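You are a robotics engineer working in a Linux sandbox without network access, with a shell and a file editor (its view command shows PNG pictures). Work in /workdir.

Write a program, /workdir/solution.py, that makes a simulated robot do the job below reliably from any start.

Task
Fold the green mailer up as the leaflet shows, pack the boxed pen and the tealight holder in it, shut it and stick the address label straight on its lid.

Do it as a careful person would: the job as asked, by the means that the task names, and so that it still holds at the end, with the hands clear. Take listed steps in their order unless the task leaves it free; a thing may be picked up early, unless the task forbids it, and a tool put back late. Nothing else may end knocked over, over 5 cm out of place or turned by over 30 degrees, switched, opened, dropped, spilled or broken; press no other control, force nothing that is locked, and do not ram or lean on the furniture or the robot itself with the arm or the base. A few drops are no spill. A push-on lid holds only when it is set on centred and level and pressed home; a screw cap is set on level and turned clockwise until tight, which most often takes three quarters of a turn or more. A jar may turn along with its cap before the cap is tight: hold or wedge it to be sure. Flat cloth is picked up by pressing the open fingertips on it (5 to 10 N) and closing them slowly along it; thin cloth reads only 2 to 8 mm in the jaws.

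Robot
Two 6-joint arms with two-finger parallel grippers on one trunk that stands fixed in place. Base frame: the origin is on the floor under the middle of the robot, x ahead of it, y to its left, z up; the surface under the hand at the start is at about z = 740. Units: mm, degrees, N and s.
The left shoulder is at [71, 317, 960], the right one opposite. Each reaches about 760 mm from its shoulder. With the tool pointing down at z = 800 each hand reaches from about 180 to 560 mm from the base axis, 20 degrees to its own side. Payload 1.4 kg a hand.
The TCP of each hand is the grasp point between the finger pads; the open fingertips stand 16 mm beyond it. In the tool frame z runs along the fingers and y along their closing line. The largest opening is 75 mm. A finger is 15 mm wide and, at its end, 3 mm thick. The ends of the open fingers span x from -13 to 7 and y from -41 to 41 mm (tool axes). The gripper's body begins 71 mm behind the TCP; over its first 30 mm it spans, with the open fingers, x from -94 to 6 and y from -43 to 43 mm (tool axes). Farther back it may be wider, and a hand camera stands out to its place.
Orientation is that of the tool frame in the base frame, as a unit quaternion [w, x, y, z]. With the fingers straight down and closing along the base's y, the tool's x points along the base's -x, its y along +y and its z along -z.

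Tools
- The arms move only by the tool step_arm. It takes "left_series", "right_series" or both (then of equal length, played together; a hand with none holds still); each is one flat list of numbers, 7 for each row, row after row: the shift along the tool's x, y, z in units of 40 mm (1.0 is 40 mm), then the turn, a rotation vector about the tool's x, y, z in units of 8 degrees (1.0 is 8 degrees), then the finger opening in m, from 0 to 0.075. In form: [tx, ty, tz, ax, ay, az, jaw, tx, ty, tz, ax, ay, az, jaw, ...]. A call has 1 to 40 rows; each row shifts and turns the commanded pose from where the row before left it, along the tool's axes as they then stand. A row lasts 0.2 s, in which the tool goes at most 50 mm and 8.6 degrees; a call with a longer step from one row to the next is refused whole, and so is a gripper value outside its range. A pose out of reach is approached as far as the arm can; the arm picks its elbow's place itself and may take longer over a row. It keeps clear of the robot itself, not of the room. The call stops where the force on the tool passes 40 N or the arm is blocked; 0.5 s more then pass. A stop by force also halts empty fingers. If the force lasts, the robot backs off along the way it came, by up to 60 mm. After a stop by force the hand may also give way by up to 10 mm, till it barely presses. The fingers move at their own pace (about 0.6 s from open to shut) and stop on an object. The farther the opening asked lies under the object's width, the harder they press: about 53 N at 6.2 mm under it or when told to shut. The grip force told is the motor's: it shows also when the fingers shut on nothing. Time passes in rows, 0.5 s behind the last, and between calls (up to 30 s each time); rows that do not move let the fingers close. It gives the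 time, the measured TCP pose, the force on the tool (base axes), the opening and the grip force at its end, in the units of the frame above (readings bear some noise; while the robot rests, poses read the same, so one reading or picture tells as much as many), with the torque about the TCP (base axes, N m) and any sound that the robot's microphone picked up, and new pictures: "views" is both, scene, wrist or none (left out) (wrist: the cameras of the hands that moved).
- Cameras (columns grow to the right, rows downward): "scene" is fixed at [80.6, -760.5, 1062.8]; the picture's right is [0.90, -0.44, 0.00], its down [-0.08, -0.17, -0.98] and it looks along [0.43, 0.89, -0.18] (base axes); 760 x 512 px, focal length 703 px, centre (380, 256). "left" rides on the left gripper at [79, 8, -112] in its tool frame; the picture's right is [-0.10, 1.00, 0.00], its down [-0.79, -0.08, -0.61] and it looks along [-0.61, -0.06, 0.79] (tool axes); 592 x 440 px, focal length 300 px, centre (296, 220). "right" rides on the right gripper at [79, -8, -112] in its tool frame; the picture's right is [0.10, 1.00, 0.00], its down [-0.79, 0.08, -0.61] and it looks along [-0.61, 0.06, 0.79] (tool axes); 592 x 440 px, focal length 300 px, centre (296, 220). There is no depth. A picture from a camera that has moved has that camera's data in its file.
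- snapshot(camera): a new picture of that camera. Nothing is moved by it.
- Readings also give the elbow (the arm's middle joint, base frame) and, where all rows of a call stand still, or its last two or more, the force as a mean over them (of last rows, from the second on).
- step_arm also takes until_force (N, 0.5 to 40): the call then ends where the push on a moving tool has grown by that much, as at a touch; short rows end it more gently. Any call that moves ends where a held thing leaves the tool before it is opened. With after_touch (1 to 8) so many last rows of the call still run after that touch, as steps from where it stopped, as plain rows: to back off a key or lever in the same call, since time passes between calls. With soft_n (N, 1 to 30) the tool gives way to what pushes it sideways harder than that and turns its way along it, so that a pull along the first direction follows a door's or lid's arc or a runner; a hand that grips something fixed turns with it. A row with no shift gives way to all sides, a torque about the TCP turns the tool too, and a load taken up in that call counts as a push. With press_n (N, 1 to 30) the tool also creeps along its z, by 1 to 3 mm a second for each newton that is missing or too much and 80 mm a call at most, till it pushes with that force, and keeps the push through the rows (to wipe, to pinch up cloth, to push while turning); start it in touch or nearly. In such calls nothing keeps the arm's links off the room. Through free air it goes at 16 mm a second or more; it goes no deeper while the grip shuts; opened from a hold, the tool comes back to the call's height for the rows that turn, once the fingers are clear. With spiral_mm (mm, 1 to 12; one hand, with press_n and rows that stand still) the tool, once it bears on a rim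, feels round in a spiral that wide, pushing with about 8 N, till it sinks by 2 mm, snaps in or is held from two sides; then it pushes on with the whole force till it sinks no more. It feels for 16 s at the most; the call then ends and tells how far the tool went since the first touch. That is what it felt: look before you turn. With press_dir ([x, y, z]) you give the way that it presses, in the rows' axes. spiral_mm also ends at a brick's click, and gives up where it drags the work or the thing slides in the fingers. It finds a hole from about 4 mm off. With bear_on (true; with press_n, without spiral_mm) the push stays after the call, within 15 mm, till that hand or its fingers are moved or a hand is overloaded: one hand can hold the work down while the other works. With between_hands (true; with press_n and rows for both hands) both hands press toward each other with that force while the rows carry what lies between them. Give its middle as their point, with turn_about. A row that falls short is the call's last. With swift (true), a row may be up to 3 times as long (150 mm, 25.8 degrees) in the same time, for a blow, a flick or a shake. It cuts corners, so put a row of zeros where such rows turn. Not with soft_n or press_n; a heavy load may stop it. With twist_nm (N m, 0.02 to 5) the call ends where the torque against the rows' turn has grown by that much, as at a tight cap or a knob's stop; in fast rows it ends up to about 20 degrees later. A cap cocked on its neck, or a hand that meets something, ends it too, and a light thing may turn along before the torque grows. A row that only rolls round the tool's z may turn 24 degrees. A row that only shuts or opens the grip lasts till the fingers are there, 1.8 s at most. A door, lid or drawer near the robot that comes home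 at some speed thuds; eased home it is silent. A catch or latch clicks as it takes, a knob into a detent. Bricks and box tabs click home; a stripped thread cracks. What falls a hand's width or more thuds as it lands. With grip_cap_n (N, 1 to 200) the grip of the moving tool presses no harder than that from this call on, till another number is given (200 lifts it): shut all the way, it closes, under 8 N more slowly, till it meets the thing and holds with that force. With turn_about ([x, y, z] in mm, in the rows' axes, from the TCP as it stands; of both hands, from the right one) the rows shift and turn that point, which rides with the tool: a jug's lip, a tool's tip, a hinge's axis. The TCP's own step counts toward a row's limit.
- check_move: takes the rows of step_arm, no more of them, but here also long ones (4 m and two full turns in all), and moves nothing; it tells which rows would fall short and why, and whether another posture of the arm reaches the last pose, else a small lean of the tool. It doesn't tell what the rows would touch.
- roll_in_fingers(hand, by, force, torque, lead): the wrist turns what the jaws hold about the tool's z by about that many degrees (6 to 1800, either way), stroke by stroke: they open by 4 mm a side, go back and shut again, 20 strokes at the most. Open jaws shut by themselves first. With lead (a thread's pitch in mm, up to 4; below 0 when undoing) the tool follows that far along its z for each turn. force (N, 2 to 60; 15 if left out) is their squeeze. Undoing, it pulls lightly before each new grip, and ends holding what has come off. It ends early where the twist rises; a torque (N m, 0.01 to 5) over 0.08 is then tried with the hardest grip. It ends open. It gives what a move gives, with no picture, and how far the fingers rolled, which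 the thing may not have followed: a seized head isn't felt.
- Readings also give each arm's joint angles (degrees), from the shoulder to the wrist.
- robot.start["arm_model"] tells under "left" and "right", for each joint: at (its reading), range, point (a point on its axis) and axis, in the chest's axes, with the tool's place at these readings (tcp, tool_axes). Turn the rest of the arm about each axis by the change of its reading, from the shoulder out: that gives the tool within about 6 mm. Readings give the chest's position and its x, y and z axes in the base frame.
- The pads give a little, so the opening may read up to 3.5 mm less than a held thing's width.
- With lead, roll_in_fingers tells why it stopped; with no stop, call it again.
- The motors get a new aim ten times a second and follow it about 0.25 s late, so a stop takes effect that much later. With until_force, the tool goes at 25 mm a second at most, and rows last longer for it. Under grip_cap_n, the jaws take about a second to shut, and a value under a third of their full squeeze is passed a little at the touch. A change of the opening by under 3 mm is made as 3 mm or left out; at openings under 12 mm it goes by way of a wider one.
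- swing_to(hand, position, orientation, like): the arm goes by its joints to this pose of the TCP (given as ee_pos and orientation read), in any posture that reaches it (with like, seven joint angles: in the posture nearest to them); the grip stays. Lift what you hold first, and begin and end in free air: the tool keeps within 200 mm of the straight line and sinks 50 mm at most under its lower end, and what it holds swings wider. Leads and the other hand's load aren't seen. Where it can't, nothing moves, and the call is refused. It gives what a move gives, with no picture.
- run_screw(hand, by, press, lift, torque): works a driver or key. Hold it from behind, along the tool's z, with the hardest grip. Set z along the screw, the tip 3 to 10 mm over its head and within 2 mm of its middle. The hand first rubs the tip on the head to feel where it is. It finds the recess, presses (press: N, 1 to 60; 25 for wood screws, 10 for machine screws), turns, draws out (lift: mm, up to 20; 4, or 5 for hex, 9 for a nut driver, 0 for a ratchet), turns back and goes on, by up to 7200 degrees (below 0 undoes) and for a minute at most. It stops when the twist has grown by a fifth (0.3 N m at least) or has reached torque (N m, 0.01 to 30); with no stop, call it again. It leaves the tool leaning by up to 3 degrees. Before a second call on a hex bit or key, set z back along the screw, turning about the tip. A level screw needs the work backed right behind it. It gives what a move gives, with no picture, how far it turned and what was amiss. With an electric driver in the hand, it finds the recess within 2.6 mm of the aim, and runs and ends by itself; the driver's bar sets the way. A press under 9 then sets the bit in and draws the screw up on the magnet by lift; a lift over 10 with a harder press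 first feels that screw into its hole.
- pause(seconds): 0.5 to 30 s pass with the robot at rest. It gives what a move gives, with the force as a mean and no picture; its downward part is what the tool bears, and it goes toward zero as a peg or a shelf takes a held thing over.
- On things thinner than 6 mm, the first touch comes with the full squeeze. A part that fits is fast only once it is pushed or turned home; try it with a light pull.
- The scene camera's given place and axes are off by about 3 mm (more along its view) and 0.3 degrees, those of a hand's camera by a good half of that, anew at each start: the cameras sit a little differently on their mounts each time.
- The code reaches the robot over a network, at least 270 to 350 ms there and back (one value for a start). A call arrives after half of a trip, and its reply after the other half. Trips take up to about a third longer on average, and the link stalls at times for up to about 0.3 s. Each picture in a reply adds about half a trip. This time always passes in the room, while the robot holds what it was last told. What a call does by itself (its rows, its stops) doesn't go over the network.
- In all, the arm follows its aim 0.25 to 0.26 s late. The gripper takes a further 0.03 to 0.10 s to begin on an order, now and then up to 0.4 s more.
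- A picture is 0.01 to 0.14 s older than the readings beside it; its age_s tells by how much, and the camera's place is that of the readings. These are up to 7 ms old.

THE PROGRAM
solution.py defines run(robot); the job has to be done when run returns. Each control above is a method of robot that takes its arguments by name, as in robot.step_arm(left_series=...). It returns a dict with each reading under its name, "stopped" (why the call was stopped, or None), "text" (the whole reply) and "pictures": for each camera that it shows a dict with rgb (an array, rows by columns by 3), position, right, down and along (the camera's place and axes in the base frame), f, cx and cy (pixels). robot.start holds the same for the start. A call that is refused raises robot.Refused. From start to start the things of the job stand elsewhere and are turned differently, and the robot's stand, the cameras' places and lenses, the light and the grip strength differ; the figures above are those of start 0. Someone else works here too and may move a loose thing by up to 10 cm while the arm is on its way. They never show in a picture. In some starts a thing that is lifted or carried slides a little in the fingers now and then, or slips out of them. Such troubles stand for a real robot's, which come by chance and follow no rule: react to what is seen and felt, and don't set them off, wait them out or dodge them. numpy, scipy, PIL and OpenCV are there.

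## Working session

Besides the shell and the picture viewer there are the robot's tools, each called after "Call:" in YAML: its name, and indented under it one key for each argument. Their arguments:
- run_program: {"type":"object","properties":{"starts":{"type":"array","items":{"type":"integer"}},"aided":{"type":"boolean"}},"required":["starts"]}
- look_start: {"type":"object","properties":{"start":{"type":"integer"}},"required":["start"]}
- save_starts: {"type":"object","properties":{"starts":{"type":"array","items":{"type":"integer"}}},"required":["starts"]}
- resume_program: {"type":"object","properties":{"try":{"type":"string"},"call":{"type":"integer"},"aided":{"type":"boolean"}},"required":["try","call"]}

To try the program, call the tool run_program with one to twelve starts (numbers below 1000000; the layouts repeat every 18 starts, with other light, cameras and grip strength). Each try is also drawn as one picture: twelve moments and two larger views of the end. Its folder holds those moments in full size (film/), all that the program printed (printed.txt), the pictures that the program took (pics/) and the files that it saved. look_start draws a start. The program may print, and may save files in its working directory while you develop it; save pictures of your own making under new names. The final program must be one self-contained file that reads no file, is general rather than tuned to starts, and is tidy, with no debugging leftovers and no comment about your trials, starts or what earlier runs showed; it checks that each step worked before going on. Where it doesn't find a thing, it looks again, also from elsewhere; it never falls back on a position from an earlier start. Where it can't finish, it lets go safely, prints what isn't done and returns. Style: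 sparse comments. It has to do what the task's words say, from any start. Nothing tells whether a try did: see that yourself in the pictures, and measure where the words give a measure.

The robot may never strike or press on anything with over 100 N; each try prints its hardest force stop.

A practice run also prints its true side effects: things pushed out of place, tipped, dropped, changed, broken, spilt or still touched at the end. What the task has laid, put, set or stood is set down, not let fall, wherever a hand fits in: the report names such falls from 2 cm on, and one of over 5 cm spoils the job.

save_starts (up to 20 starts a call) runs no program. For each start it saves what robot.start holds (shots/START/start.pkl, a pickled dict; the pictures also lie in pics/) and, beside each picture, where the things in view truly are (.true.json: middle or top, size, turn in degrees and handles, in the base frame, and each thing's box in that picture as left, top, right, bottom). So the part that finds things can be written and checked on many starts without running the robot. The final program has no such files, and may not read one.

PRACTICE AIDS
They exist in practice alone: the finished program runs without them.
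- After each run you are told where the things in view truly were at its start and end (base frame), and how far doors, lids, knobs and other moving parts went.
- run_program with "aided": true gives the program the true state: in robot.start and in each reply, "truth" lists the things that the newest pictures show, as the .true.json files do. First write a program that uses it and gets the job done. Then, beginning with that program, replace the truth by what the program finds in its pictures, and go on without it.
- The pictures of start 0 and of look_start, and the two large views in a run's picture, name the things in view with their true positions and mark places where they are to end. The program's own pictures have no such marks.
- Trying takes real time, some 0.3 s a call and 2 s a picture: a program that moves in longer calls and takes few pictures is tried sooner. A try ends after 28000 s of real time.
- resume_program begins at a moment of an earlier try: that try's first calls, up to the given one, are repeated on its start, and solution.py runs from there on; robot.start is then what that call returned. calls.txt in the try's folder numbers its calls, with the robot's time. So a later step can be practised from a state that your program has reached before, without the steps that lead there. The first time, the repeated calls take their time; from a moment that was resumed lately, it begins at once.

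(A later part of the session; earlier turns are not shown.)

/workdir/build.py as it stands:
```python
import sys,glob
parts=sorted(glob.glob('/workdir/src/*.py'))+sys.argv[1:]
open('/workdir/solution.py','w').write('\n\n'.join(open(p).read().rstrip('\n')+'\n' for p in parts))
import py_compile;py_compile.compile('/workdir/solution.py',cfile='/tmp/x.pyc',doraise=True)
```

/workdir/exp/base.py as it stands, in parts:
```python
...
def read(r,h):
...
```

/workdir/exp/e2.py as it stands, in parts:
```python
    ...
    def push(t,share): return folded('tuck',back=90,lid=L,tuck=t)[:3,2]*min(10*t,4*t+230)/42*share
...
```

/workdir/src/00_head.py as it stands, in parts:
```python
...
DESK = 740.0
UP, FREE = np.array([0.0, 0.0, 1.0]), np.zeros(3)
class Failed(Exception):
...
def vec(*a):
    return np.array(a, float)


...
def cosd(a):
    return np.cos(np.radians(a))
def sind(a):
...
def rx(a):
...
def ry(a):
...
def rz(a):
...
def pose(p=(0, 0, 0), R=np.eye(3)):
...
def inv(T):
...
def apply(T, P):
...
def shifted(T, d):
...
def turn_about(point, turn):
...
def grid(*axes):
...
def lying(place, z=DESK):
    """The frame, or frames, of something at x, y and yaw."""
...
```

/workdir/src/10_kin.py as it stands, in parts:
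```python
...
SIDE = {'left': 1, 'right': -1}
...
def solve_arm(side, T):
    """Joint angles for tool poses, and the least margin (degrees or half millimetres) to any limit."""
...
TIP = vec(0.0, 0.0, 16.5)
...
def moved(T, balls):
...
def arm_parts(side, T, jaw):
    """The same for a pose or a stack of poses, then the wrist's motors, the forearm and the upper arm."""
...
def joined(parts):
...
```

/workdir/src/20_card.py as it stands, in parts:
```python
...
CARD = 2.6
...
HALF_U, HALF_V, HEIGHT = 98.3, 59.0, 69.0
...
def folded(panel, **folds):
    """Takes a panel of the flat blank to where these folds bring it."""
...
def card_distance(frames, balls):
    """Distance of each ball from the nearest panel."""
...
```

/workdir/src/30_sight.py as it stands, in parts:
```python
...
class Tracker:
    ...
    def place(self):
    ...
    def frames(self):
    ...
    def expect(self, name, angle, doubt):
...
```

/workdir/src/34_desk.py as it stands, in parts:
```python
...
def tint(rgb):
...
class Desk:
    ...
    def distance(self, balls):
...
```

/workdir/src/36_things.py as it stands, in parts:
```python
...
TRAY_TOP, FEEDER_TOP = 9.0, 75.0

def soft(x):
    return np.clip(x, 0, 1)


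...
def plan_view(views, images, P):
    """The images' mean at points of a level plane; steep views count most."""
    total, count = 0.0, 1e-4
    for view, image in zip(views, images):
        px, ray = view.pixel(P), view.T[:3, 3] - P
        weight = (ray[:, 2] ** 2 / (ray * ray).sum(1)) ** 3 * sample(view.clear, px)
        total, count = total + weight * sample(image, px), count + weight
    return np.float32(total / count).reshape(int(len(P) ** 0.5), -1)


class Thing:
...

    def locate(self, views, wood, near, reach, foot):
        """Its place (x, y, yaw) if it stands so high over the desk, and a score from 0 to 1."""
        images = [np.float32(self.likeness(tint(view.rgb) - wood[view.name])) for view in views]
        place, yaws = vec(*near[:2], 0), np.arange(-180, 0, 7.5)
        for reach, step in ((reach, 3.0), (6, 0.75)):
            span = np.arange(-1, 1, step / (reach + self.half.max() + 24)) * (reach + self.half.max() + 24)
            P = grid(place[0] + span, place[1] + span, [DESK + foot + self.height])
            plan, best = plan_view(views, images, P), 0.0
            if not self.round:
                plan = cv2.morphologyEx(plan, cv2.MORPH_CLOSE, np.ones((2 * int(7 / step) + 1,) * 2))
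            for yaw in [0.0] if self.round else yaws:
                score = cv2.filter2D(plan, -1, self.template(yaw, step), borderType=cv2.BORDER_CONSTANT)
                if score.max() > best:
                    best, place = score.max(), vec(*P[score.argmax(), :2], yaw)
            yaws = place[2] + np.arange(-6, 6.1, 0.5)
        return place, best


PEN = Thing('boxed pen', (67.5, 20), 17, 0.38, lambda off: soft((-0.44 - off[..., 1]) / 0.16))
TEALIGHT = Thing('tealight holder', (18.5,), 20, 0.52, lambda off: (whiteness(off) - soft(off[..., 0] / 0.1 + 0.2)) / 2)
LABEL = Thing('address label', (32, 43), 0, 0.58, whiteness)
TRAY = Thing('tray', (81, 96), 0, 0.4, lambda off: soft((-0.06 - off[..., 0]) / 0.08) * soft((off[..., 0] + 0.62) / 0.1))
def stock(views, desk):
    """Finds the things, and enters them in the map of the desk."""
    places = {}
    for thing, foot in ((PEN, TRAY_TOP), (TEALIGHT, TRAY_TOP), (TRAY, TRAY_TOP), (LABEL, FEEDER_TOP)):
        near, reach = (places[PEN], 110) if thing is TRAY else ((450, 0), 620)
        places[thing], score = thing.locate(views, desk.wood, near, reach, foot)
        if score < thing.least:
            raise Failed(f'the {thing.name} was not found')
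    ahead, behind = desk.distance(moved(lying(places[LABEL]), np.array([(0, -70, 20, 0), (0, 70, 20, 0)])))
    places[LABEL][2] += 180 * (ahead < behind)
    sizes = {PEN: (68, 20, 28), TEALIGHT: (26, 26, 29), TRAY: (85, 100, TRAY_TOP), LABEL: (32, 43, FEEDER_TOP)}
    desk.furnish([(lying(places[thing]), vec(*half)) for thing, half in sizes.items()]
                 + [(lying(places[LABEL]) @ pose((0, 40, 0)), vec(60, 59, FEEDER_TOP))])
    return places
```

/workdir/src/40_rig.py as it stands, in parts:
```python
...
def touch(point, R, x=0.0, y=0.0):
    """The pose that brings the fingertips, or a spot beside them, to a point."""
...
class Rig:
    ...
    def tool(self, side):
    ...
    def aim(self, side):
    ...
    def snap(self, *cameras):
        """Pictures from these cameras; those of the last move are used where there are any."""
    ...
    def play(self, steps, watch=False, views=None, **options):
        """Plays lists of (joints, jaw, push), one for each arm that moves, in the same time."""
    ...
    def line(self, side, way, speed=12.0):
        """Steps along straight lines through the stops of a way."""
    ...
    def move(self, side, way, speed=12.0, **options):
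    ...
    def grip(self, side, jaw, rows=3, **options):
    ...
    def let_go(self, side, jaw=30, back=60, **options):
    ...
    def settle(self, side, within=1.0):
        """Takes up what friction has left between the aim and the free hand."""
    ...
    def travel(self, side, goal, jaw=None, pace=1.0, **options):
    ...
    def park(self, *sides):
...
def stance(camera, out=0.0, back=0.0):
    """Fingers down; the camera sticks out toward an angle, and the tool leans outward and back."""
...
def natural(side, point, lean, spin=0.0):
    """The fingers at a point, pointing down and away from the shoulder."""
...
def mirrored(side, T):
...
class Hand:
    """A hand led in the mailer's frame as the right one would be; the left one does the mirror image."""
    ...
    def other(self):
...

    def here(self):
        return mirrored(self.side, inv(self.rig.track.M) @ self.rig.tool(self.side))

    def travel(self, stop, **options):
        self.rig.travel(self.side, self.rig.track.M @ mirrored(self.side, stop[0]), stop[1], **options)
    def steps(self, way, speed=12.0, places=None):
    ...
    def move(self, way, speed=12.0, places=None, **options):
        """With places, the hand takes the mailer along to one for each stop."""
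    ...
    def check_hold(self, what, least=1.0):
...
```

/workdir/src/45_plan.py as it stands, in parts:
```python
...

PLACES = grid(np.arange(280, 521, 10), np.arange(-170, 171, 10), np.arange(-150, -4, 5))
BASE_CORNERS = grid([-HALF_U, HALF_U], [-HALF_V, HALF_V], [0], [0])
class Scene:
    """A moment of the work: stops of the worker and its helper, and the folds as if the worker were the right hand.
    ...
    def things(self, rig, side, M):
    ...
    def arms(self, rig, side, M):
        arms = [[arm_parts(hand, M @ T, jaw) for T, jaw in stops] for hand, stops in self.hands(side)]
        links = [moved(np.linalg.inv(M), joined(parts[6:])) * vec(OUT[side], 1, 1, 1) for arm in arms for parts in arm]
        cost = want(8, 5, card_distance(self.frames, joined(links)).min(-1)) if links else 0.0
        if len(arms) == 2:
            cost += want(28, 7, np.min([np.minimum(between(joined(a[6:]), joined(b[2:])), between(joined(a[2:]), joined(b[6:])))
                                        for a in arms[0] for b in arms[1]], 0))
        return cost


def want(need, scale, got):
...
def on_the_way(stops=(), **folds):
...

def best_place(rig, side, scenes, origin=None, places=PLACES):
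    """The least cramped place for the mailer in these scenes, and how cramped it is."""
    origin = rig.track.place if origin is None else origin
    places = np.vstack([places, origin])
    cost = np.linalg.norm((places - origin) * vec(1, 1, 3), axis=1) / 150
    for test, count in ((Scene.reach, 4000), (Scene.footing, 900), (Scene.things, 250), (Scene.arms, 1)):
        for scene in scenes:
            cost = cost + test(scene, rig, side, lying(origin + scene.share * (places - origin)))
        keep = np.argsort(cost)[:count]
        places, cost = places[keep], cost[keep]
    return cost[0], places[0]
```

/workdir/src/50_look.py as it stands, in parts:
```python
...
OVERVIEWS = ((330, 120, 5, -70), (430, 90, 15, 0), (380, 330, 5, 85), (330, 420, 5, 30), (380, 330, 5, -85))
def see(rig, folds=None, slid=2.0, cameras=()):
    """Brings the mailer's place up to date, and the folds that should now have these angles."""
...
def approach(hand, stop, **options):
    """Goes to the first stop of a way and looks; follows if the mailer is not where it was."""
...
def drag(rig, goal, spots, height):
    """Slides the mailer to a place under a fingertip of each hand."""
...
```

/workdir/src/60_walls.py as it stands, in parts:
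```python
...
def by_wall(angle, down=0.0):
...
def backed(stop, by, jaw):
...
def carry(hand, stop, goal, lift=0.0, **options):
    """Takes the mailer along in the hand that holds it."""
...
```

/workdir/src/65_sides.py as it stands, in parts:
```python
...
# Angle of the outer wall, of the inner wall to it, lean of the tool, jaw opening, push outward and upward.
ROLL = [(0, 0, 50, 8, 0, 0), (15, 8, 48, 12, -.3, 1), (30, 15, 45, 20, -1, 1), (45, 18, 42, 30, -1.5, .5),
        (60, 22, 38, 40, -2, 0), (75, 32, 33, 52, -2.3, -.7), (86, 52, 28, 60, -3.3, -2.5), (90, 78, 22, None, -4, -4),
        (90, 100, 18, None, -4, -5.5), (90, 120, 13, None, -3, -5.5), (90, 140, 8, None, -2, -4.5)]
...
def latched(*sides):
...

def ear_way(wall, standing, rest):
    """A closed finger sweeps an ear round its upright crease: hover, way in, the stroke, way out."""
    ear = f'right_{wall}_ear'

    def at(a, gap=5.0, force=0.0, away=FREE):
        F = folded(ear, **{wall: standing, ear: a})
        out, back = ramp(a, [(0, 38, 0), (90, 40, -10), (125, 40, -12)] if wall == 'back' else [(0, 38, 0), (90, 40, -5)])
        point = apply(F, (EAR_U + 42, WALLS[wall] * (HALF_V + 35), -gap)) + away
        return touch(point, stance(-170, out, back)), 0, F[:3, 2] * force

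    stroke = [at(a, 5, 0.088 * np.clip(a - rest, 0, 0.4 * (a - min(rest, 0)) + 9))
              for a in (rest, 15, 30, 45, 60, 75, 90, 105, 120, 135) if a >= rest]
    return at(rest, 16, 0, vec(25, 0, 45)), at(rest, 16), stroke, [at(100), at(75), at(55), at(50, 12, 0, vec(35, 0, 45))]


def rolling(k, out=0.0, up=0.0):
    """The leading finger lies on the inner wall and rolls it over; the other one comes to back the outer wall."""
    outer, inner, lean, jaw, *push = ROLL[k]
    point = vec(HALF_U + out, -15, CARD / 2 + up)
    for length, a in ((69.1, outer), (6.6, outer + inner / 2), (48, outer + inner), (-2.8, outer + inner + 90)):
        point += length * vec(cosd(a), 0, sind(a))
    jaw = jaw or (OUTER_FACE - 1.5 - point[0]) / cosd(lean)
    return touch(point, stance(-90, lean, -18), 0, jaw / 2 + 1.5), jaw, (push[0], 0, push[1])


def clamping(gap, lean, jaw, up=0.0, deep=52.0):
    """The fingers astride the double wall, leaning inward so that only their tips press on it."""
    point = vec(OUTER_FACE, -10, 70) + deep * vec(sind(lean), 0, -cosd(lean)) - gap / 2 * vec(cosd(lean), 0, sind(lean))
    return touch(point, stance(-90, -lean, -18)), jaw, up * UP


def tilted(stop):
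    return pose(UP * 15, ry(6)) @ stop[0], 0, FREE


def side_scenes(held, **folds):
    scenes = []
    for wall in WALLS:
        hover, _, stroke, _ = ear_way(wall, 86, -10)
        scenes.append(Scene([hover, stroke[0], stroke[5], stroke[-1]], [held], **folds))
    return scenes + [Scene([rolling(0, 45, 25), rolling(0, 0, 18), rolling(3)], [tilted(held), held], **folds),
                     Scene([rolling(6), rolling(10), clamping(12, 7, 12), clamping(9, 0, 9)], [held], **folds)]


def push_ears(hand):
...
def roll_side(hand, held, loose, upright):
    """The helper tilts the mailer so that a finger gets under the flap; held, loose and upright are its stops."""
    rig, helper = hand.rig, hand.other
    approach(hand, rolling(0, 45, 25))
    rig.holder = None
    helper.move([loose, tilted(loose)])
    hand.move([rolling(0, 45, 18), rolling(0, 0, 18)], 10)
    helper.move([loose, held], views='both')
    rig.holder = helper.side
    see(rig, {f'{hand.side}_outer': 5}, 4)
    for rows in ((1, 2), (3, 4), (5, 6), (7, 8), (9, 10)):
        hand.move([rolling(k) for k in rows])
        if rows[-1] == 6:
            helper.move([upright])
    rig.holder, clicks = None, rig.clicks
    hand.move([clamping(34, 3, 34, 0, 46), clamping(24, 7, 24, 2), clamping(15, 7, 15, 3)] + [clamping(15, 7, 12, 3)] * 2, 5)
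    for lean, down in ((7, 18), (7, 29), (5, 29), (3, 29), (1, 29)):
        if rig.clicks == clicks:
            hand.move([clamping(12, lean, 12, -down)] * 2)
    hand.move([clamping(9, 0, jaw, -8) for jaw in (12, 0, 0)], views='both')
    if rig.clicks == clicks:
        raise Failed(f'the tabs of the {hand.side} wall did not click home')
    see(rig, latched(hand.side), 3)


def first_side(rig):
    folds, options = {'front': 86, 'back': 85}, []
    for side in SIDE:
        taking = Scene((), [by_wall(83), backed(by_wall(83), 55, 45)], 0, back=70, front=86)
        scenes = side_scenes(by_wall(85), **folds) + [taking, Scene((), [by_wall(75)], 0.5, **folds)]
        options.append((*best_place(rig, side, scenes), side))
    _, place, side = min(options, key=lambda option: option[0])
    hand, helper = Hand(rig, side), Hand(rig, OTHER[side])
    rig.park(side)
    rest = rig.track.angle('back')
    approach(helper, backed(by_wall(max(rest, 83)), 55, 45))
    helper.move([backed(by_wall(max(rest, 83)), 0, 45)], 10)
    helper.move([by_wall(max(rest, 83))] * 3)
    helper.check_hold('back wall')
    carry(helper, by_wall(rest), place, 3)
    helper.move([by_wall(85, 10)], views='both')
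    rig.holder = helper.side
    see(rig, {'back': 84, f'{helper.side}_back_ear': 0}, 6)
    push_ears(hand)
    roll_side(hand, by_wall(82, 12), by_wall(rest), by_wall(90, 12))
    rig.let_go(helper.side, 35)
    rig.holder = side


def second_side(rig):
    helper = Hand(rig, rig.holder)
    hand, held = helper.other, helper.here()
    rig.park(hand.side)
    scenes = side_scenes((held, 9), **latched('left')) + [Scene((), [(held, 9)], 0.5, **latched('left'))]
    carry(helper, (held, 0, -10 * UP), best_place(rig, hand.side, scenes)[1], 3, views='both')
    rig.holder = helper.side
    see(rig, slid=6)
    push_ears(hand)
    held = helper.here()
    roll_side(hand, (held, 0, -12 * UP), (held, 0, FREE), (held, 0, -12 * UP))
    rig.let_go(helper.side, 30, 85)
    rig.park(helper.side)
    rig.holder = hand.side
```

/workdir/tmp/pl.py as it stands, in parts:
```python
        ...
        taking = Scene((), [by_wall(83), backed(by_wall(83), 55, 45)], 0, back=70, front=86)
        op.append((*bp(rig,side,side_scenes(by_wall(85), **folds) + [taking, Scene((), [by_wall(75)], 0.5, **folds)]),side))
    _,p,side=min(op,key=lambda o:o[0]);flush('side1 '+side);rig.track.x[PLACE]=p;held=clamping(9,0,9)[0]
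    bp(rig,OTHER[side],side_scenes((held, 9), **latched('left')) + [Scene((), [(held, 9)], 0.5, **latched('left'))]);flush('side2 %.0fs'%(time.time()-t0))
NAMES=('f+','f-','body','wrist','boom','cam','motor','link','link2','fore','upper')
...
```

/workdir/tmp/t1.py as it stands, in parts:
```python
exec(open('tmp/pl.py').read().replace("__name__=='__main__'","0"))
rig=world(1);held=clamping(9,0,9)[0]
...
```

```bash
cd /workdir && python3 - <<'EOF'
p='src/45_plan.py';s=open(p).read()
s=s.replace("PLACES = grid(np.arange(280, 521, 10), np.arange(-170, 171, 10), np.arange(-150, -4, 5))",
"PLACES = grid(np.arange(280, 521, 20), np.arange(-220, 221, 20), np.arange(-150, 1, 7.5))\nNEARBY = grid(*[np.arange(-14, 15, 7)] * 2, np.arange(-5, 6, 2.5))")
s=s[:s.index("def best_place")]+'''def best_place(rig, side, scenes, origin=None):
    """How cramped these scenes are with the mailer at the best place for them, and that place."""
    origin = rig.track.place if origin is None else origin

    def best(places):
        cost = np.linalg.norm((places - origin) * vec(1, 1, 3), axis=1) / 150
        for test, count in ((Scene.reach, 2000), (Scene.footing, 800), (Scene.things, 200), (Scene.arms, 2)):
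            for scene in scenes:
                cost = cost + test(scene, rig, side, lying(origin + scene.share * (places - origin)))
            keep = np.argsort(cost)[:count]
            places, cost = places[keep], cost[keep]
        return cost[0], places

    cost, places = best(np.vstack([origin, *(place + NEARBY for place in best(PLACES)[1])]))
    return cost, places[0]
'''
s=s.replace("want(8, 5, card_distance","want(2, 6, card_distance")
open(p,'w').write(s)
p='src/65_sides.py';s=open(p).read()
s=s.replace("""ROLL = [(0, 0, 50, 8, 0, 0), (15, 8, 48, 12, -.3, 1), (30, 15, 45, 20, -1, 1), (45, 18, 42, 30, -1.5, .5),
        (60, 22, 38, 40, -2, 0),""","""ROLL = [(0, 0, 36, 8, 0, 0), (15, 8, 36, 12, -.7, 1), (30, 15, 38, 20, -1, 1), (45, 18, 40, 30, -1.5, .5),
        (60, 22, 38, 40, -2, 0),""")
s=s.replace("rolling(0, 45, 25)","rolling(0, 34, 25)").replace("rolling(0, 45, 18)","rolling(0, 34, 18)")
s=s.replace("def side_scenes(held, **folds):","def side_scenes(held, to_the_end, **folds):")
s=s.replace("""                     Scene([rolling(6), rolling(10), clamping(12, 7, 12), clamping(9, 0, 9)], [held], **folds)]""",
"""                     Scene([rolling(6), rolling(10)], [held], **folds),
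                     Scene([clamping(12, 7, 12), clamping(9, 0, 9)], [held] * to_the_end, **folds)]""")
s=s.replace("side_scenes(by_wall(85), **folds)","side_scenes(by_wall(85), True, **folds)").replace("side_scenes((held, 9), **","side_scenes((held, 9), False, **")
s=s.replace("""            helper.move([upright])
    rig.holder, clicks = None, rig.clicks
""","""            helper.move([upright])


def latch(hand):
    \"\"\"Squeezes the foot of the double wall and drags the inner wall down till its tabs drop into their slots.\"\"\"
    rig = hand.rig
    rig.holder, clicks = None, rig.clicks
""")
s=s.replace("""by_wall(90, 12))
""","""by_wall(90, 12))
    latch(hand)
""").replace("""    rig.park(helper.side)
    rig.holder = hand.side
""","""    rig.park(helper.side)
    latch(hand)
    rig.holder = hand.side
""")
open(p,'w').write(s)
p='tmp/pl.py';s=open(p).read()
s=s.replace("side_scenes(by_wall(85), **folds)","side_scenes(by_wall(85), True, **folds)").replace("side_scenes((held, 9), **","side_scenes((held, 9), False, **")
open(p,'w').write(s)
EOF
python3 build.py; (python3 tmp/pl.py 0 1 2 5 8 > /tmp/a.txt & python3 tmp/pl.py 11 13 15 17 > /tmp/b.txt; wait); cat /tmp/a.txt /tmp/b.txt
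```

```text
start 0 [387. 110. -75.] edge 276.0
   back left L 2.6 [380.  46. -68.]  | L 1.3 [474.  40. -50.]  | R 4.0 [ 360.  106. -102.]  | R 1.4 [ 494.  107. -140.] 
   front left L 2.5 [534. -13. -78.]  | L 2.5 [380. 140. -75.]  | R 1.6 [427. 127. -68.]  | R 21.9 [373. 120. -72.] r4=3 r5=7 r6=7 t6=2 r7=2
   side1 right L 9.8 [406.  53. -82.] r5=2 r6=2 | R 8.5 [373. 160. -75.] r0=3 r1=3
   side2 12s L 14.2 [353.  40. -90.] a3=2 a4=4 a5=2
start 1 [298. -50. -93.] edge 156.0
   back left L 0.5 [293. -27. -78.]  | L 1.2 [ 400. -114.  -65.]  | R 0.6 [ 293.  -13. -105.]  | R 1.7 [ 473.   40. -122.] 
   front right L 2.1 [ 474. -113.  -88.]  | L 4.8 [ 347.  -27. -102.]  | R 1.4 [480.   6. -78.]  | R 5.0 [387. -13. -85.] 
   side1 left L 4.9 [420. -67. -98.]  | R 16.1 [434.  13. -92.] r0=2 r1=2 t2=4 r5=5
   side2 11s R 19.0 [353.  33. -82.] t2=4 a2=2 a3=2 a4=4 a5=3
start 2 [482. 130. -61.] edge 324.0
   back left L 9.8 [420. -40. -68.] f0=3 f1=3 | L 4.0 [534.  40. -42.] f0=3 | R 21.3 [ 407.  100. -108.] r0=7 f0=2 r1=4 f1=2 t1=3 f3=3 | R 1.5 [ 534.   66. -148.] 
   front left L 5.5 [527.  40. -78.] r1=2 | L 2.8 [413.  93. -82.]  | R 2.1 [446. 113. -70.]  | R 33.8 [407. 107. -75.] r4=3 r5=6 r6=8 t6=2 r7=10
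   side1 left L 10.0 [413.  67. -80.] r5=2 r6=2 | R 21.6 [407. 147. -80.] r0=4 r1=5 t2=5
   side2 11s R 56.2 [ 393. -160.  -95.] f0=3 t0=7 f1=3 f2=3 f3=3 a3=4 f4=3 t4=2 a4=15 f5=3 a5=2
start 5 [396.  44. -21.] edge 186.0
   back left L 1.0 [347.  20. -62.]  | L 1.7 [433. -13. -58.]  | R 2.2 [273.  80. -92.]  | R 2.5 [ 453.   86. -130.] 
   front left L 4.1 [500. -14. -82.] r1=3 | L 5.7 [340.  60. -90.] f0=3 | R 3.6 [447.  60. -82.]  | R 16.2 [340. 100. -70.] f1=3 f2=3 r5=2 r6=3 t6=2
   side1 right L 23.4 [407.  33. -82.] r0=2 r1=2 r5=15 r6=2 | R 6.6 [300. 120. -68.] 
   side2 11s L 14.1 [347.  40. -90.] a3=2 a4=4 a5=3
start 8 [339.   6. -57.] edge 156.0
   back left L 0.1 [339.   6. -57.]  | L 1.3 [ 427. -100.  -65.]  | R 1.1 [ 307.   33. -105.]  | R 1.0 [ 373.  100. -110.] 
   front right L 2.0 [ 474. -113.  -88.]  | L 3.0 [340.  27. -95.]  | R 1.0 [447.  13. -70.]  | R 2.8 [346.   7. -80.] 
   side1 left L 4.8 [420. -67. -98.]  | R 20.4 [434.   6. -92.] r0=2 r1=2 t2=3 r5=11
   side2 11s R 18.4 [353.  26. -82.] t2=4 a3=2 a4=4 a5=3
start 11 [ 396. -167.  -57.] edge 186.0
   back left L 0.4 [ 374. -153.  -52.]  | L 0.3 [ 387. -160.  -60.]  | R 1.7 [ 306.  -46. -110.]  | R 6.0 [280. 227. -88.] f7=3
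   front right L 5.7 [ 453. -153.  -92.] t5=2 | L 5.2 [320.  54. -88.]  | R 1.0 [440. -60. -62.]  | R 2.1 [340. -27. -85.] 
   side1 left L 4.8 [ 360. -100. -105.]  | R 19.6 [314. 154. -68.] r5=14
   side2 12s R 13.7 [346. -14. -88.] a3=2 a4=4 a5=3
start 13 [ 318. -145.  -64.] edge 180.0
   back left L 0.5 [ 327. -180.  -58.]  | L 0.4 [ 367. -187.  -65.]  | R 1.5 [ 306.  -93. -115.]  | R 6.4 [ 480. -106. -135.] f1=3
   front right L 7.0 [ 446. -167.  -92.] r0=2 | L 15.1 [ 340. -106. -110.] r4=3 r5=3 r6=3 t6=2 | R 2.2 [434. -60. -50.]  | R 7.2 [333. -93. -85.] r6=3
   side1 left L 5.1 [ 340. -127. -108.]  | R 317.1 [293. 180. -65.] f0=3 f1=3 f2=3 f3=3 f4=3 r5=289 r6=4 f6=3
   side2 11s R 13.4 [346. -26. -88.] a3=2 a4=5 a5=2
start 15 [ 403.   55. -123.] edge 180.0
   back right L 1.5 [293. -47. -80.]  | L 1.1 [386. -87. -68.]  | R 0.4 [ 367.   54. -122.]  | R 0.8 [ 447.   60. -122.] 
   front left L 0.5 [ 460.   40. -118.]  | L 2.6 [340.   6. -98.]  | R 2.1 [ 534.   46. -102.]  | R 4.0 [346.   7. -80.] 
   side1 right L 16.1 [467. -27. -90.] r5=10 | R 4.2 [313. 127. -68.] 
   side2 11s L 14.1 [347.  26. -92.] a3=2 a4=5 a5=3
start 17 [ 444.   53. -103.] edge 324.0
   back right L 4.6 [420. -20. -68.] r1=2 | L 0.8 [487. -26. -52.]  | R 3.8 [ 420.   60. -112.]  | R 0.8 [ 486.   67. -128.] 
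   front left L 0.8 [ 460.   33. -125.]  | L 3.5 [407.  54. -88.]  | R 5.7 [ 527.   80. -120.] r0=2 t1=2 | R 22.5 [407.  53. -78.] f0=2 r4=3 r5=2 r6=8
   side1 left L 8.0 [454.  26. -85.] r5=3 | R 13.2 [407.  93. -80.] t2=3
   side2 11s R 31.8 [406.  86. -78.] r0=4 a0=3 a1=3 a2=3 a3=3 a4=7 a5=4
```

```bash
cd /workdir && python3 - <<'EOF'
p='src/36_things.py';s=open(p).read()
s=s.replace("total, count = 0.0, 1e-4","total, count = 3e-5, 1e-4")
old=s[s.index("    def locate("):s.index("            if not self.round:")]
s=s.replace(old,'''    def locate(self, views, wood, plane, near, reach):
        """The place (x, y, yaw) of its top in a plane, and whether it is there."""
        images = [np.float32(self.likeness(tint(view.rgb) - wood[view.name])) for view in views]
        place, yaws = vec(*near[:2], 0), np.arange(-180, 0, 7.5)
        for reach, step in ((reach, 3.0), (6, 0.75)):
            span = np.arange(-1, 1, step / (reach + self.half.max() + 24)) * (reach + self.half.max() + 24)
            P = grid(place[0] + span, place[1] + span, [0])
            plan, best = plan_view(views, images, apply(plane, P)), 0.0
''')
s=s.replace("        return place, best\n","        self.score = best\n        return place, best > self.least\n")
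s=s.replace("""        places[thing], score = thing.locate(views, desk.wood, near, reach, foot)
        if score < thing.least:""","""        places[thing], found = thing.locate(views, desk.wood, level(foot + thing.height), near, reach)
        if not found:""")
s=s.replace("def soft(x):","def level(height):\n    return pose(UP * (DESK + height))\n\n\ndef soft(x):")
s=s.replace("The images' mean at points of a level plane","The images' mean at a square grid of points")
open(p,'w').write(s)

p='src/65_sides.py';s=open(p).read()
s=s.replace("stance(-90, lean, -18)","stance(-90, lean, -22)").replace("stance(-90, -lean, -18)","stance(-90, -lean, -22)")
s=s.replace('''def tilted(stop):''','''def astride(down=0.0, jaw=0.0):
    return touch((95, -26, 45), stance(-90, 0, -32)), jaw, -down * UP


def take_side(hand):
    approach(hand, backed(astride(), 55, 35))
    hand.move([astride(0, 35)])
    hand.move([astride(), astride(), astride(10)])
    hand.check_hold('side wall', 4)


def tilted(stop):''')
s=s[:s.index("def second_side")]+'''def second_side(rig):
    helper = Hand(rig, max(SIDE, key=lambda side: rig.track.angle(side + '_inner')))
    hand, folds = helper.other, latched('left')
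    rig.park(hand.side)
    take_side(helper)
    scenes = side_scenes(astride(), False, **folds) + [Scene((), [astride()], 0.5, **folds)]
    carry(helper, astride(10), best_place(rig, hand.side, scenes)[1], 3, views='both')
    rig.holder = helper.side
    see(rig, slid=6)
    push_ears(hand)
    roll_side(hand, astride(12), astride(), astride(12))
    rig.let_go(helper.side, 30)
    rig.park(helper.side)
    latch(hand)
    rig.let_go(hand.side, 30, 85)


def relocate(rig, options):
    """Takes the open box to the best place for one of these (side, scenes); tells the side."""
    plans = [(*best_place(rig, side, scenes + on_the_way(**OPEN_BOX)), side) for side, scenes in options]
    _, goal, side = min(plans, key=lambda plan: plan[0])
    if np.linalg.norm((goal - rig.track.place) * vec(1, 1, 3)) > 15:
        M, scene = lying(np.linspace(rig.track.place, goal, 3)), Scene([astride(), backed(astride(), 55, 35)], **OPEN_BOX)
        hand = Hand(rig, min(SIDE, key=lambda hand: (scene.reach(rig, hand, M) + scene.things(rig, hand, M)).sum()))
        rig.park(hand.other.side)
        take_side(hand)
        carry(hand, astride(6), goal, 3)
        rig.let_go(hand.side, 30, views='both')
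        see(rig, slid=6)
    return side
'''
s=s.replace("""    rig.let_go(helper.side, 35)
    rig.holder = side
""","""    rig.let_go(helper.side, 35)
    rig.let_go(side, 30, 70)
""")
s=s.replace('''def ear_way(''','''OPEN_BOX = latched('left', 'right')


def ear_way(''')
s=s.replace("hand.move([clamping(9, 0, jaw, -8) for jaw in (12, 0, 0)], views='both')","hand.move([clamping(12, 2, 12, -8), clamping(12, 0, 14)], views='both')")
open(p,'w').write(s)
p='src/40_rig.py';s=open(p).read()
s=s.replace('''    def here(self):
        return mirrored(self.side, inv(self.rig.track.M) @ self.rig.tool(self.side))

''','')
open(p,'w').write(s)
EOF
cat > src/70_pack.py <<'EOF'
# ---------------------------------------------------------------- packing

# Width, jaw opening to take it and to leave it, where it is set down along v, and its outline as balls.
GOODS = {PEN: (40, 68, 50, 14, grid([-58, 0, 58], [0], [-4], [22])), TEALIGHT: (56, 75, 68, -18, grid([0], [0], [-4], [29]))}


def over_box(thing, R, z, jaw=0.0, push=FREE):
    return touch((0, GOODS[thing][3], z), R), jaw, push


def shove_way():
    return [(touch((0, v, z), stance(0, 20, back)), 0, FREE)
            for v, z, back in ((10, 45, -13), (-22, 42, -8), (-22, 12, -8), (13, 12, -15), (13, 12, -15), (7, 12, -15), (2, 112, -13))]


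def pack_scenes():
    return [Scene([over_box(thing, R, z) for z in (8, 107)], **OPEN_BOX)
            for thing, R in ((PEN, stance(0, 20, -13)), (TEALIGHT, stance(-90, 0, -22)))]


def plan_grasp(rig, thing, place, foot):
    """The pose in which the left hand takes a thing, and its stance in the box."""
    if thing is PEN:
        pairs = [(rz(place[2] + turn) @ mirrored('left', pose(R=stance(camera, out, back)))[:3, :3], stance(camera, out, -13),
                  abs(back) + abs(out - 20) / 2)
                 for turn in (0, 180) for camera in (0, 180) for out in (-10, 5, 20, 32) for back in (-24, -12, 0, 12, 24)]
    else:
        pairs = [(rz(turn) @ stance(-90, 0, back), stance(-90, 0, back), abs(back + 22) / 2)
                 for turn in range(0, 360, 15) for back in (-12, -22, -34)]

    def merit(pair):
        taking, leaving, oddness = pair
        T = np.array([touch((*place[:2], DESK + foot + z), taking) for z in (4, 70)]
                     + [rig.track.M @ mirrored('left', over_box(thing, leaving, z)[0]) for z in (8, 107)])
        balls = joined(arm_parts('left', T, 60)[2:-1])
        room = min(rig.desk.distance(balls).min(), card_distance(rig.track.frames(), balls).min())
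        return -want(14, 5, solve_arm('left', T)[1].min()) - want(6, 5, room) - oddness / 30

    taking, leaving, _ = max(pairs, key=merit)
    return touch((*place[:2], DESK + foot + 4), taking), leaving


def footing(rig, place):
    """How high a thing at this place stands over the desk."""
    if (np.abs(apply(inv(lying(rig.places[TRAY])), (*place[:2], DESK))[:2]) < (85, 100)).all():
        return TRAY_TOP
    return CARD if in_box(rig, place) else 0.0


def in_box(rig, place):
    return (np.abs(apply(inv(rig.track.M), (*place[:2], DESK))[:2]) < (90, 56)).all()


def spot(rig, thing, views, reach):
    """Looks for a thing round its last place; tells whether it is seen."""
    place = rig.places[thing]
    for reach in (reach, 15):
        place, found = thing.locate(views, rig.desk.wood, level(footing(rig, place) + thing.height), place, reach)
    if found:
        rig.places[thing] = place
    return found


def seek(rig, thing):
    """Looks all over the left arm's part of the desk."""
    views = []
    for x, y, lean, spin in OVERVIEWS:
        rig.travel('left', natural('left', vec(x, y, 1010), lean, spin), 75, views='both')
        views += rig.views()
        if spot(rig, thing, views, 500):
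            return
    raise Failed(f'the {thing.name} was not found')


def pack(rig, thing):
    hand, arm = Hand(rig, 'left'), rig.arms['left']
    width, wide, loose, _, outline = GOODS[thing]
    rig.park('right')
    for _ in range(4):
        before = rig.places[thing]
        T, R = plan_grasp(rig, thing, before, footing(rig, before))
        rig.travel('left', shifted(T, UP * 70), wide, views='wrist')
        if not spot(rig, thing, rig.views(), 130):
            seek(rig, thing)
        elif np.linalg.norm(rig.places[thing][:2] - before[:2]) < 15:
            break
    place = rig.places[thing]
    T = lying(place * vec(1, 1, 0) + UP * ((place[2] - before[2] + 90) % 180 - 90)) @ inv(lying(before * vec(1, 1, 0))) @ T
    rig.move('left', [(shifted(T, UP * 24), wide, FREE)])
    rig.settle('left')
    rig.move('left', [(T, wide, FREE)], 6)
    rig.grip('left', 0, 6, grip_cap_n=22)
    rig.move('left', [(shifted(T, UP * 110), 0, FREE)], 20, watch=True)
    hand.check_hold(thing.name, width - 6)
    arm.load = [moved(inv(T) @ lying(place, T[2, 3]), outline)]
    approach(hand, over_box(thing, R, 107), pace=0.6, watch=True)
    hand.move([over_box(thing, R, 34)], watch=True)
    rig.settle('left')
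    hand.check_hold(thing.name, width - 6)
    hand.move([over_box(thing, R, 10), over_box(thing, R, 8, 0, (0, 0, -3))], 5)
    arm.load, arm.push = [], FREE
    rig.grip('left', loose, grip_cap_n=200)
    if thing is PEN:
        hand.move([over_box(thing, R, 45, loose)])
        hand.move(shove_way()[:3])
        hand.move(shove_way()[3:], 8, views='both')
    else:
        hand.move([over_box(thing, R, 112, loose)], views='both')
    see(rig, slid=3)
    rig.places[thing] = rig.track.place.copy()
    if not spot(rig, thing, [view for view in rig.views() if view.name == 'left'], 60):
        raise Failed(f'the {thing.name} is not in the box')
EOF
cat > src/75_shut.py <<'EOF'
# ---------------------------------------------------------------- shutting the lid
# One hand, the keeper, folds its wing and then holds the lid by it; the other does its wing and the tuck flap.

AJAR = 48
# Distance from the lid's middle, depth before it, jaw opening, push inward and forward.
HEM = [[(132, -14, 0)], [(131, 0, 0, 0, 1), (125, 24, 26, .7, 2.2), (110, 41, 47, 1.5, 1.8)],
       [(88, 45, 53, 2.5, .5), (65, 40, 48, 3, 0), (50, 32, 40, 2.5, -1)], [(48, 22, 28), (48, 8, 9), (48, 7, 0), (48, 7, 0)]]
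BENDS = [[(15, 75, 1), (30, 75, 1), (45, 75, 1)], [(60, 75, 1), (75, 75, 1), (90, 75, 1)], [(105, 66, 1), (118, 52, .9)],
         [(120, 44, .5), (120, 42, 0), (120, 42, 0)]]


def at_wing(keeper, u, depth, jaw, inward=0.0, forward=0.0, down=0.0, lid=0.0):
    F = folded('lid', back=OPEN_BOX['back'], lid=lid)
    R = F[:3, :3] @ rx(-90) @ ry(58) @ rz(180 * keeper) @ rx(180)
    return touch(apply(F, (u, 201, depth - 1)), R, 0, (0.5 - keeper) * jaw), jaw, (-inward, -forward, -down)


def behind_wing(keeper):
    return shifted(at_wing(keeper, 132, -18, 0)[0], vec(40, 0, 25)), 0, FREE


def off_wing(keeper, to, lid=0.0):
    return [at_wing(keeper, *row, lid=lid) for row in ((48, 16, 22), (48, 16, 22), (80, 20, 28), (to, 20, 28))]


def at_tuck(tuck, jaw, share=0.0, gap=1.0):
    """One finger is on the tuck flap, the other comes down on the lid."""
    F = folded('tuck', back=OPEN_BOX['back'], lid=AJAR, tuck=tuck)
    T = touch(apply(F, (25, 284.5, -gap)), stance(0, 22, 30 - AJAR), 0, jaw / 2)
    return T, jaw, F[:3, 2] * min(10 * tuck, 4 * tuck + 230) / 42 * share


def lowered(lid):
    return turn_about(vec(0, HALF_V, HEIGHT), (lid - AJAR, 0, 0)) @ at_tuck(120, 42)[0], 42, -4 * UP


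def on_lid(lid, over=0.0, down=0.0):
    return touch(apply(folded('lid', back=OPEN_BOX['back'], lid=lid), (0, 220, -over)), stance(0, 25, -10)), 0, -down * UP


def shut_scenes():
    def hemming(keeper):
        return [behind_wing(keeper)] + [at_wing(keeper, *rows[-1]) for rows in HEM]

    return [Scene(hemming(True), [at_wing(False, 170, 15, 30), at_wing(False, 50, 2, 3)], **OPEN_BOX),
            Scene([at_wing(True, 48, 7, 8)], hemming(False), **OPEN_BOX),
            Scene(off_wing(True, 150, AJAR)[::3], [at_tuck(0, 75, 0, 25), at_tuck(90, 75), at_tuck(120, 42)], lid=AJAR, **OPEN_BOX),
            Scene((), [lowered(70), on_lid(70, 25), on_lid(90)], lid=70, **OPEN_BOX)]


def hem(hand, keeper):
    """Folds a wing flat on the lid, so that it stays square to it afterwards."""
    hand.travel(behind_wing(keeper))
    for rows in HEM:
        hand.move([at_wing(keeper, *row) for row in rows], 8)
    hand.check_hold('folded wing', 4.5)
    hand.rig.track.expect(hand.side + '_wing', 172, 2)


def close_lid(rig):
    keeper = Hand(rig, relocate(rig, [(side, shut_scenes()) for side in SIDE]))
    tucker = keeper.other
    rig.park(keeper.side)
    approach(tucker, at_wing(False, 170, 15, 30))
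    lid = rig.track.angle('back') + rig.track.angle('lid') - OPEN_BOX['back']
    tucker.move([at_wing(False, u, 15, 30, lid=lid) for u in (170, 50)])
    tucker.move([at_wing(False, 50, 2, 0, lid=lid)] * 3 + [at_wing(False, 50, 2, 0)])
    tucker.check_hold('lid')
    rig.holder = tucker.side
    hem(keeper, True)
    rig.holder = None
    tucker.move(off_wing(False, 175), views='both')
    rig.holder = keeper.side
    see(rig, {'lid': 0}, 4)
    hem(tucker, False)
    rig.holder = None
    tucker.move(off_wing(False, 150), views='both')
    see(rig, {tucker.side + '_wing': 92}, 4)
    keeper.move([at_wing(True, 48, 7, 0, down=9, lid=lid) for lid in (0, 16, 32, AJAR)], 8, views='both')
    see(rig, {'lid': AJAR}, 5)
    held = rig.aim(keeper.side)
    approach(tucker, at_tuck(0, 75, 0, 25))
    tucker.move([at_tuck(0, 75, 0, 4)])
    for rows in BENDS:
        way = [at_tuck(*row) for row in rows]
        backing = [(held, 0, rig.track.M[:3, :3] @ vec(0, -push[1], -9)) for _, _, push in way]
        rig.play({tucker.side: tucker.steps(way, 8), keeper.side: rig.line(keeper.side, backing)})
    keeper.move(off_wing(True, 150, AJAR))
    for lids in ((54, 60), (66, 70)):
        tucker.move([lowered(lid) for lid in lids], 6)
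    tucker.move([(lowered(70)[0], 60, FREE), (lowered(70)[0], 62, FREE), backed(lowered(70), 50, 62)], views='both')
    see(rig, {'lid': 72, 'tuck': 102, keeper.side + '_wing': 100}, 5, (keeper.side,))
    rig.park(keeper.side)
    lid = rig.track.angle('lid')
    if lid < 55:
        raise Failed('the tuck flap did not go in')
    approach(tucker, on_lid(lid, 25))
    tucker.move([on_lid(lid, 3), on_lid(80, 0, 8), on_lid(86, 0, 12)], 6)
    tucker.move([on_lid(92, 0, 20)] * 2)
    tucker.move([on_lid(90), on_lid(90, 60)], views='both')
    see(rig, {'lid': 91.5, 'tuck': 88}, 4, (keeper.side,))
    if rig.track.angle('lid') < 86:
        raise Failed('the lid did not stay shut')
EOF
cat > src/80_label.py <<'EOF'
# ---------------------------------------------------------------- the label
# Label frame: u to the right of its text, v to the top. A grasp is (u, v) of the fingertips and their heading from v.

SHUT_BOX = {**OPEN_BOX, 'lid': 91.5, 'tuck': 88, 'left_wing': 95, 'right_wing': 95}
LABEL_SPOT = pose((19, 0, 69.5))
LAYING, DROOP = 32, 8


def heading(angle):
    return vec(sind(angle), cosd(angle), 0)


def slanting(angle, slope):
    z, x = heading(angle) * cosd(slope) - UP * sind(slope), heading(angle + 90)
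    return np.c_[x, np.cross(z, x), z]


def laying(grasp, z, ahead=0.5, jaw=0.0):
    """The label's far corner touches first and stays, while the hand sinks."""
    tips, way = vec(*grasp[:2], 0), heading(grasp[2])
    length = (vec(32, 43, 0) - tips) @ way
    ahead += length - np.sqrt(length ** 2 - min(z, length * sind(LAYING + DROOP)) ** 2)
    return LABEL_SPOT @ touch(tips + z * UP + ahead * way, slanting(grasp[2], LAYING), 0, 0), jaw, FREE


def dabbing(u, v, z, down=0.0):
    """A stop of the left hand over a point of the label."""
    return touch(apply(LABEL_SPOT, (u, v, z)) * vec(-1, 1, 1), stance(77, 17, 4)), 0, -down * UP


def dab(u, v, force=6.0):
    return [dabbing(u, v, 12), dabbing(u, v, 3), dabbing(u, v, 1, force / 2), dabbing(u, v, 1, force)]


def turn_box(rig):
    grasp = (-16, -33, 72)
    scenes = [Scene([laying(grasp, 80), laying(grasp, 8), laying(grasp, 7, -45)], [dabbing(15, 28, 1), dabbing(15, 28, 90)], **SHUT_BOX),
              Scene((), [dabbing(-24, -35, 1), dabbing(24, -35, 1)], **SHUT_BOX)]
    goal = best_place(rig, 'right', scenes + on_the_way(**SHUT_BOX))[1]
    drag(rig, goal, grid([-75, -40, 0, 40, 75], [-40, 0, 40]), 69.5)
    rig.park('left')


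def take_label(rig):
    """Pinches the label's free corner and peels it off the feeder; gives the grasp."""
    def stop(angle, slope, ahead, z, jaw=34):
        point = vec(-13, -33, 2) + ahead * heading(angle) + z * UP
        return lying(rig.places[LABEL], DESK + FEEDER_TOP) @ touch(point, slanting(angle, slope)), jaw, FREE

    def merit(slant):
        T = np.array([stop(*slant, *at)[0] for at in ((-35, 45), (-30, 0), (0, 0), (10, 90))])
        room = rig.desk.distance(joined(arm_parts('right', T, 34)[2:-1])).min()
        return -want(12, 5, solve_arm('right', T)[1].min()) - want(12, 5, room) - abs(slant[0] - 75) / 30 - abs(slant[1] - 45) / 10

    for _ in range(4):
        before, slant = rig.places[LABEL], max(grid([60, 75, 90], [40, 45, 50]), key=merit)
        rig.travel('right', stop(*slant, -35, 45)[0], 34, views='both')
        place, found = LABEL.locate(rig.views(), rig.desk.wood, level(FEEDER_TOP), before, 130)
        if not found:
            raise Failed('the label was not found on its feeder')
        place[2] = before[2] + (place[2] - before[2] + 90) % 180 - 90
        rig.places[LABEL] = place
        if np.linalg.norm(place - before) < 12:
            break
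    rig.move('right', [stop(*slant, -30, 0)])
    rig.settle('right')
    rig.move('right', [stop(*slant, 0, 0)], 5)
    rig.grip('right', 0)
    rig.move('right', [stop(*slant, *at, 0) for at in ((2, 12), (8, 35), (10, 90))], 5)
    return vec(-18, -32, slant[0] - 6)


def in_hand(rig, grasp):
    """Measures how the label lies between the fingers."""
    T = rig.tool('right') @ pose(TIP)
    across, ahead = T[:3, 0], cosd(DROOP) * T[:3, 2] - sind(DROOP) * T[:3, 1] * np.sign(T[2, 1])
    plane = pose(T[:3, 3], np.c_[across, ahead, np.cross(across, ahead)])
    place, found = LABEL.locate([view for view in rig.snap('left') if view.name == 'left'], rig.desk.wood, plane,
                                rz(grasp[2]) @ -vec(*grasp[:2], 0), 25)
    if not found:
        raise Failed('the label is not in the hand')
    angle = grasp[2] + (place[2] - grasp[2] + 90) % 180 - 90
    return vec(*(rz(-angle) @ -vec(*place[:2], 0))[:2], angle)


def stick_label(rig):
    right, left = Hand(rig, 'right'), Hand(rig, 'left')
    grasp = take_label(rig)
    rig.arms['right'].load = [grid([-25, 25], [0], [40, 70], [20])]
    right.travel(laying(grasp, 75), pace=0.6)
    approach(left, dabbing(30, 75, 130))
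    for _ in range(2):
        right.move([laying(grasp, 65)])
        rig.settle('right')
        grasp = in_hand(rig, grasp)
    rig.arms['right'].load = []
    right.move([laying(grasp, 60)])
    rig.settle('right')
    right.move([laying(grasp, z) for z in (50, 45, 38, 32, 26, 20, 14, 8)], 5)
    left.travel(dabbing(15, 28, 35))
    left.move(dab(15, 28) + dab(15, 28)[:1] + dab(8, 0))
    lifted = [(shifted(laying(grasp, 7, ahead)[0], UP * 5), 14, FREE) for ahead in (0.5, 0.5, 0.5, -8, -16, -28, -45)]
    right.move(lifted, 4)
    right.move([backed(lifted[-1], 50, 14)])
    left.move(dab(8, 0)[::-1])
    rig.park('right')
    for v in (35, 12, -12, -35):
        left.move([stop for u in (23, 0, -23) for stop in dab(u, v) + dab(u, v)[:1]], 10)
    left.move([dabbing(0, 0, 120)], 25, views='both')
    see(rig)
EOF
cat > src/90_run.py <<'EOF'
# ---------------------------------------------------------------- the job


def pack_pen(rig):
    relocate(rig, [('left', pack_scenes() + shut_scenes())])
    pack(rig, PEN)


STEPS = [('find the things', survey), ('raise the back wall', raise_back), ('raise the front wall', raise_front),
         ('fold the first side wall', first_side), ('fold the second side wall', second_side),
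         ('pack the pen', pack_pen), ('pack the tealight holder', lambda rig: pack(rig, TEALIGHT)),
         ('shut the lid', close_lid), ('turn the box', turn_box), ('stick on the label', stick_label),
         ('clear the hands', lambda rig: rig.park('left', 'right'))]
EOF
python3 build.py
```

```text
(no output)
```

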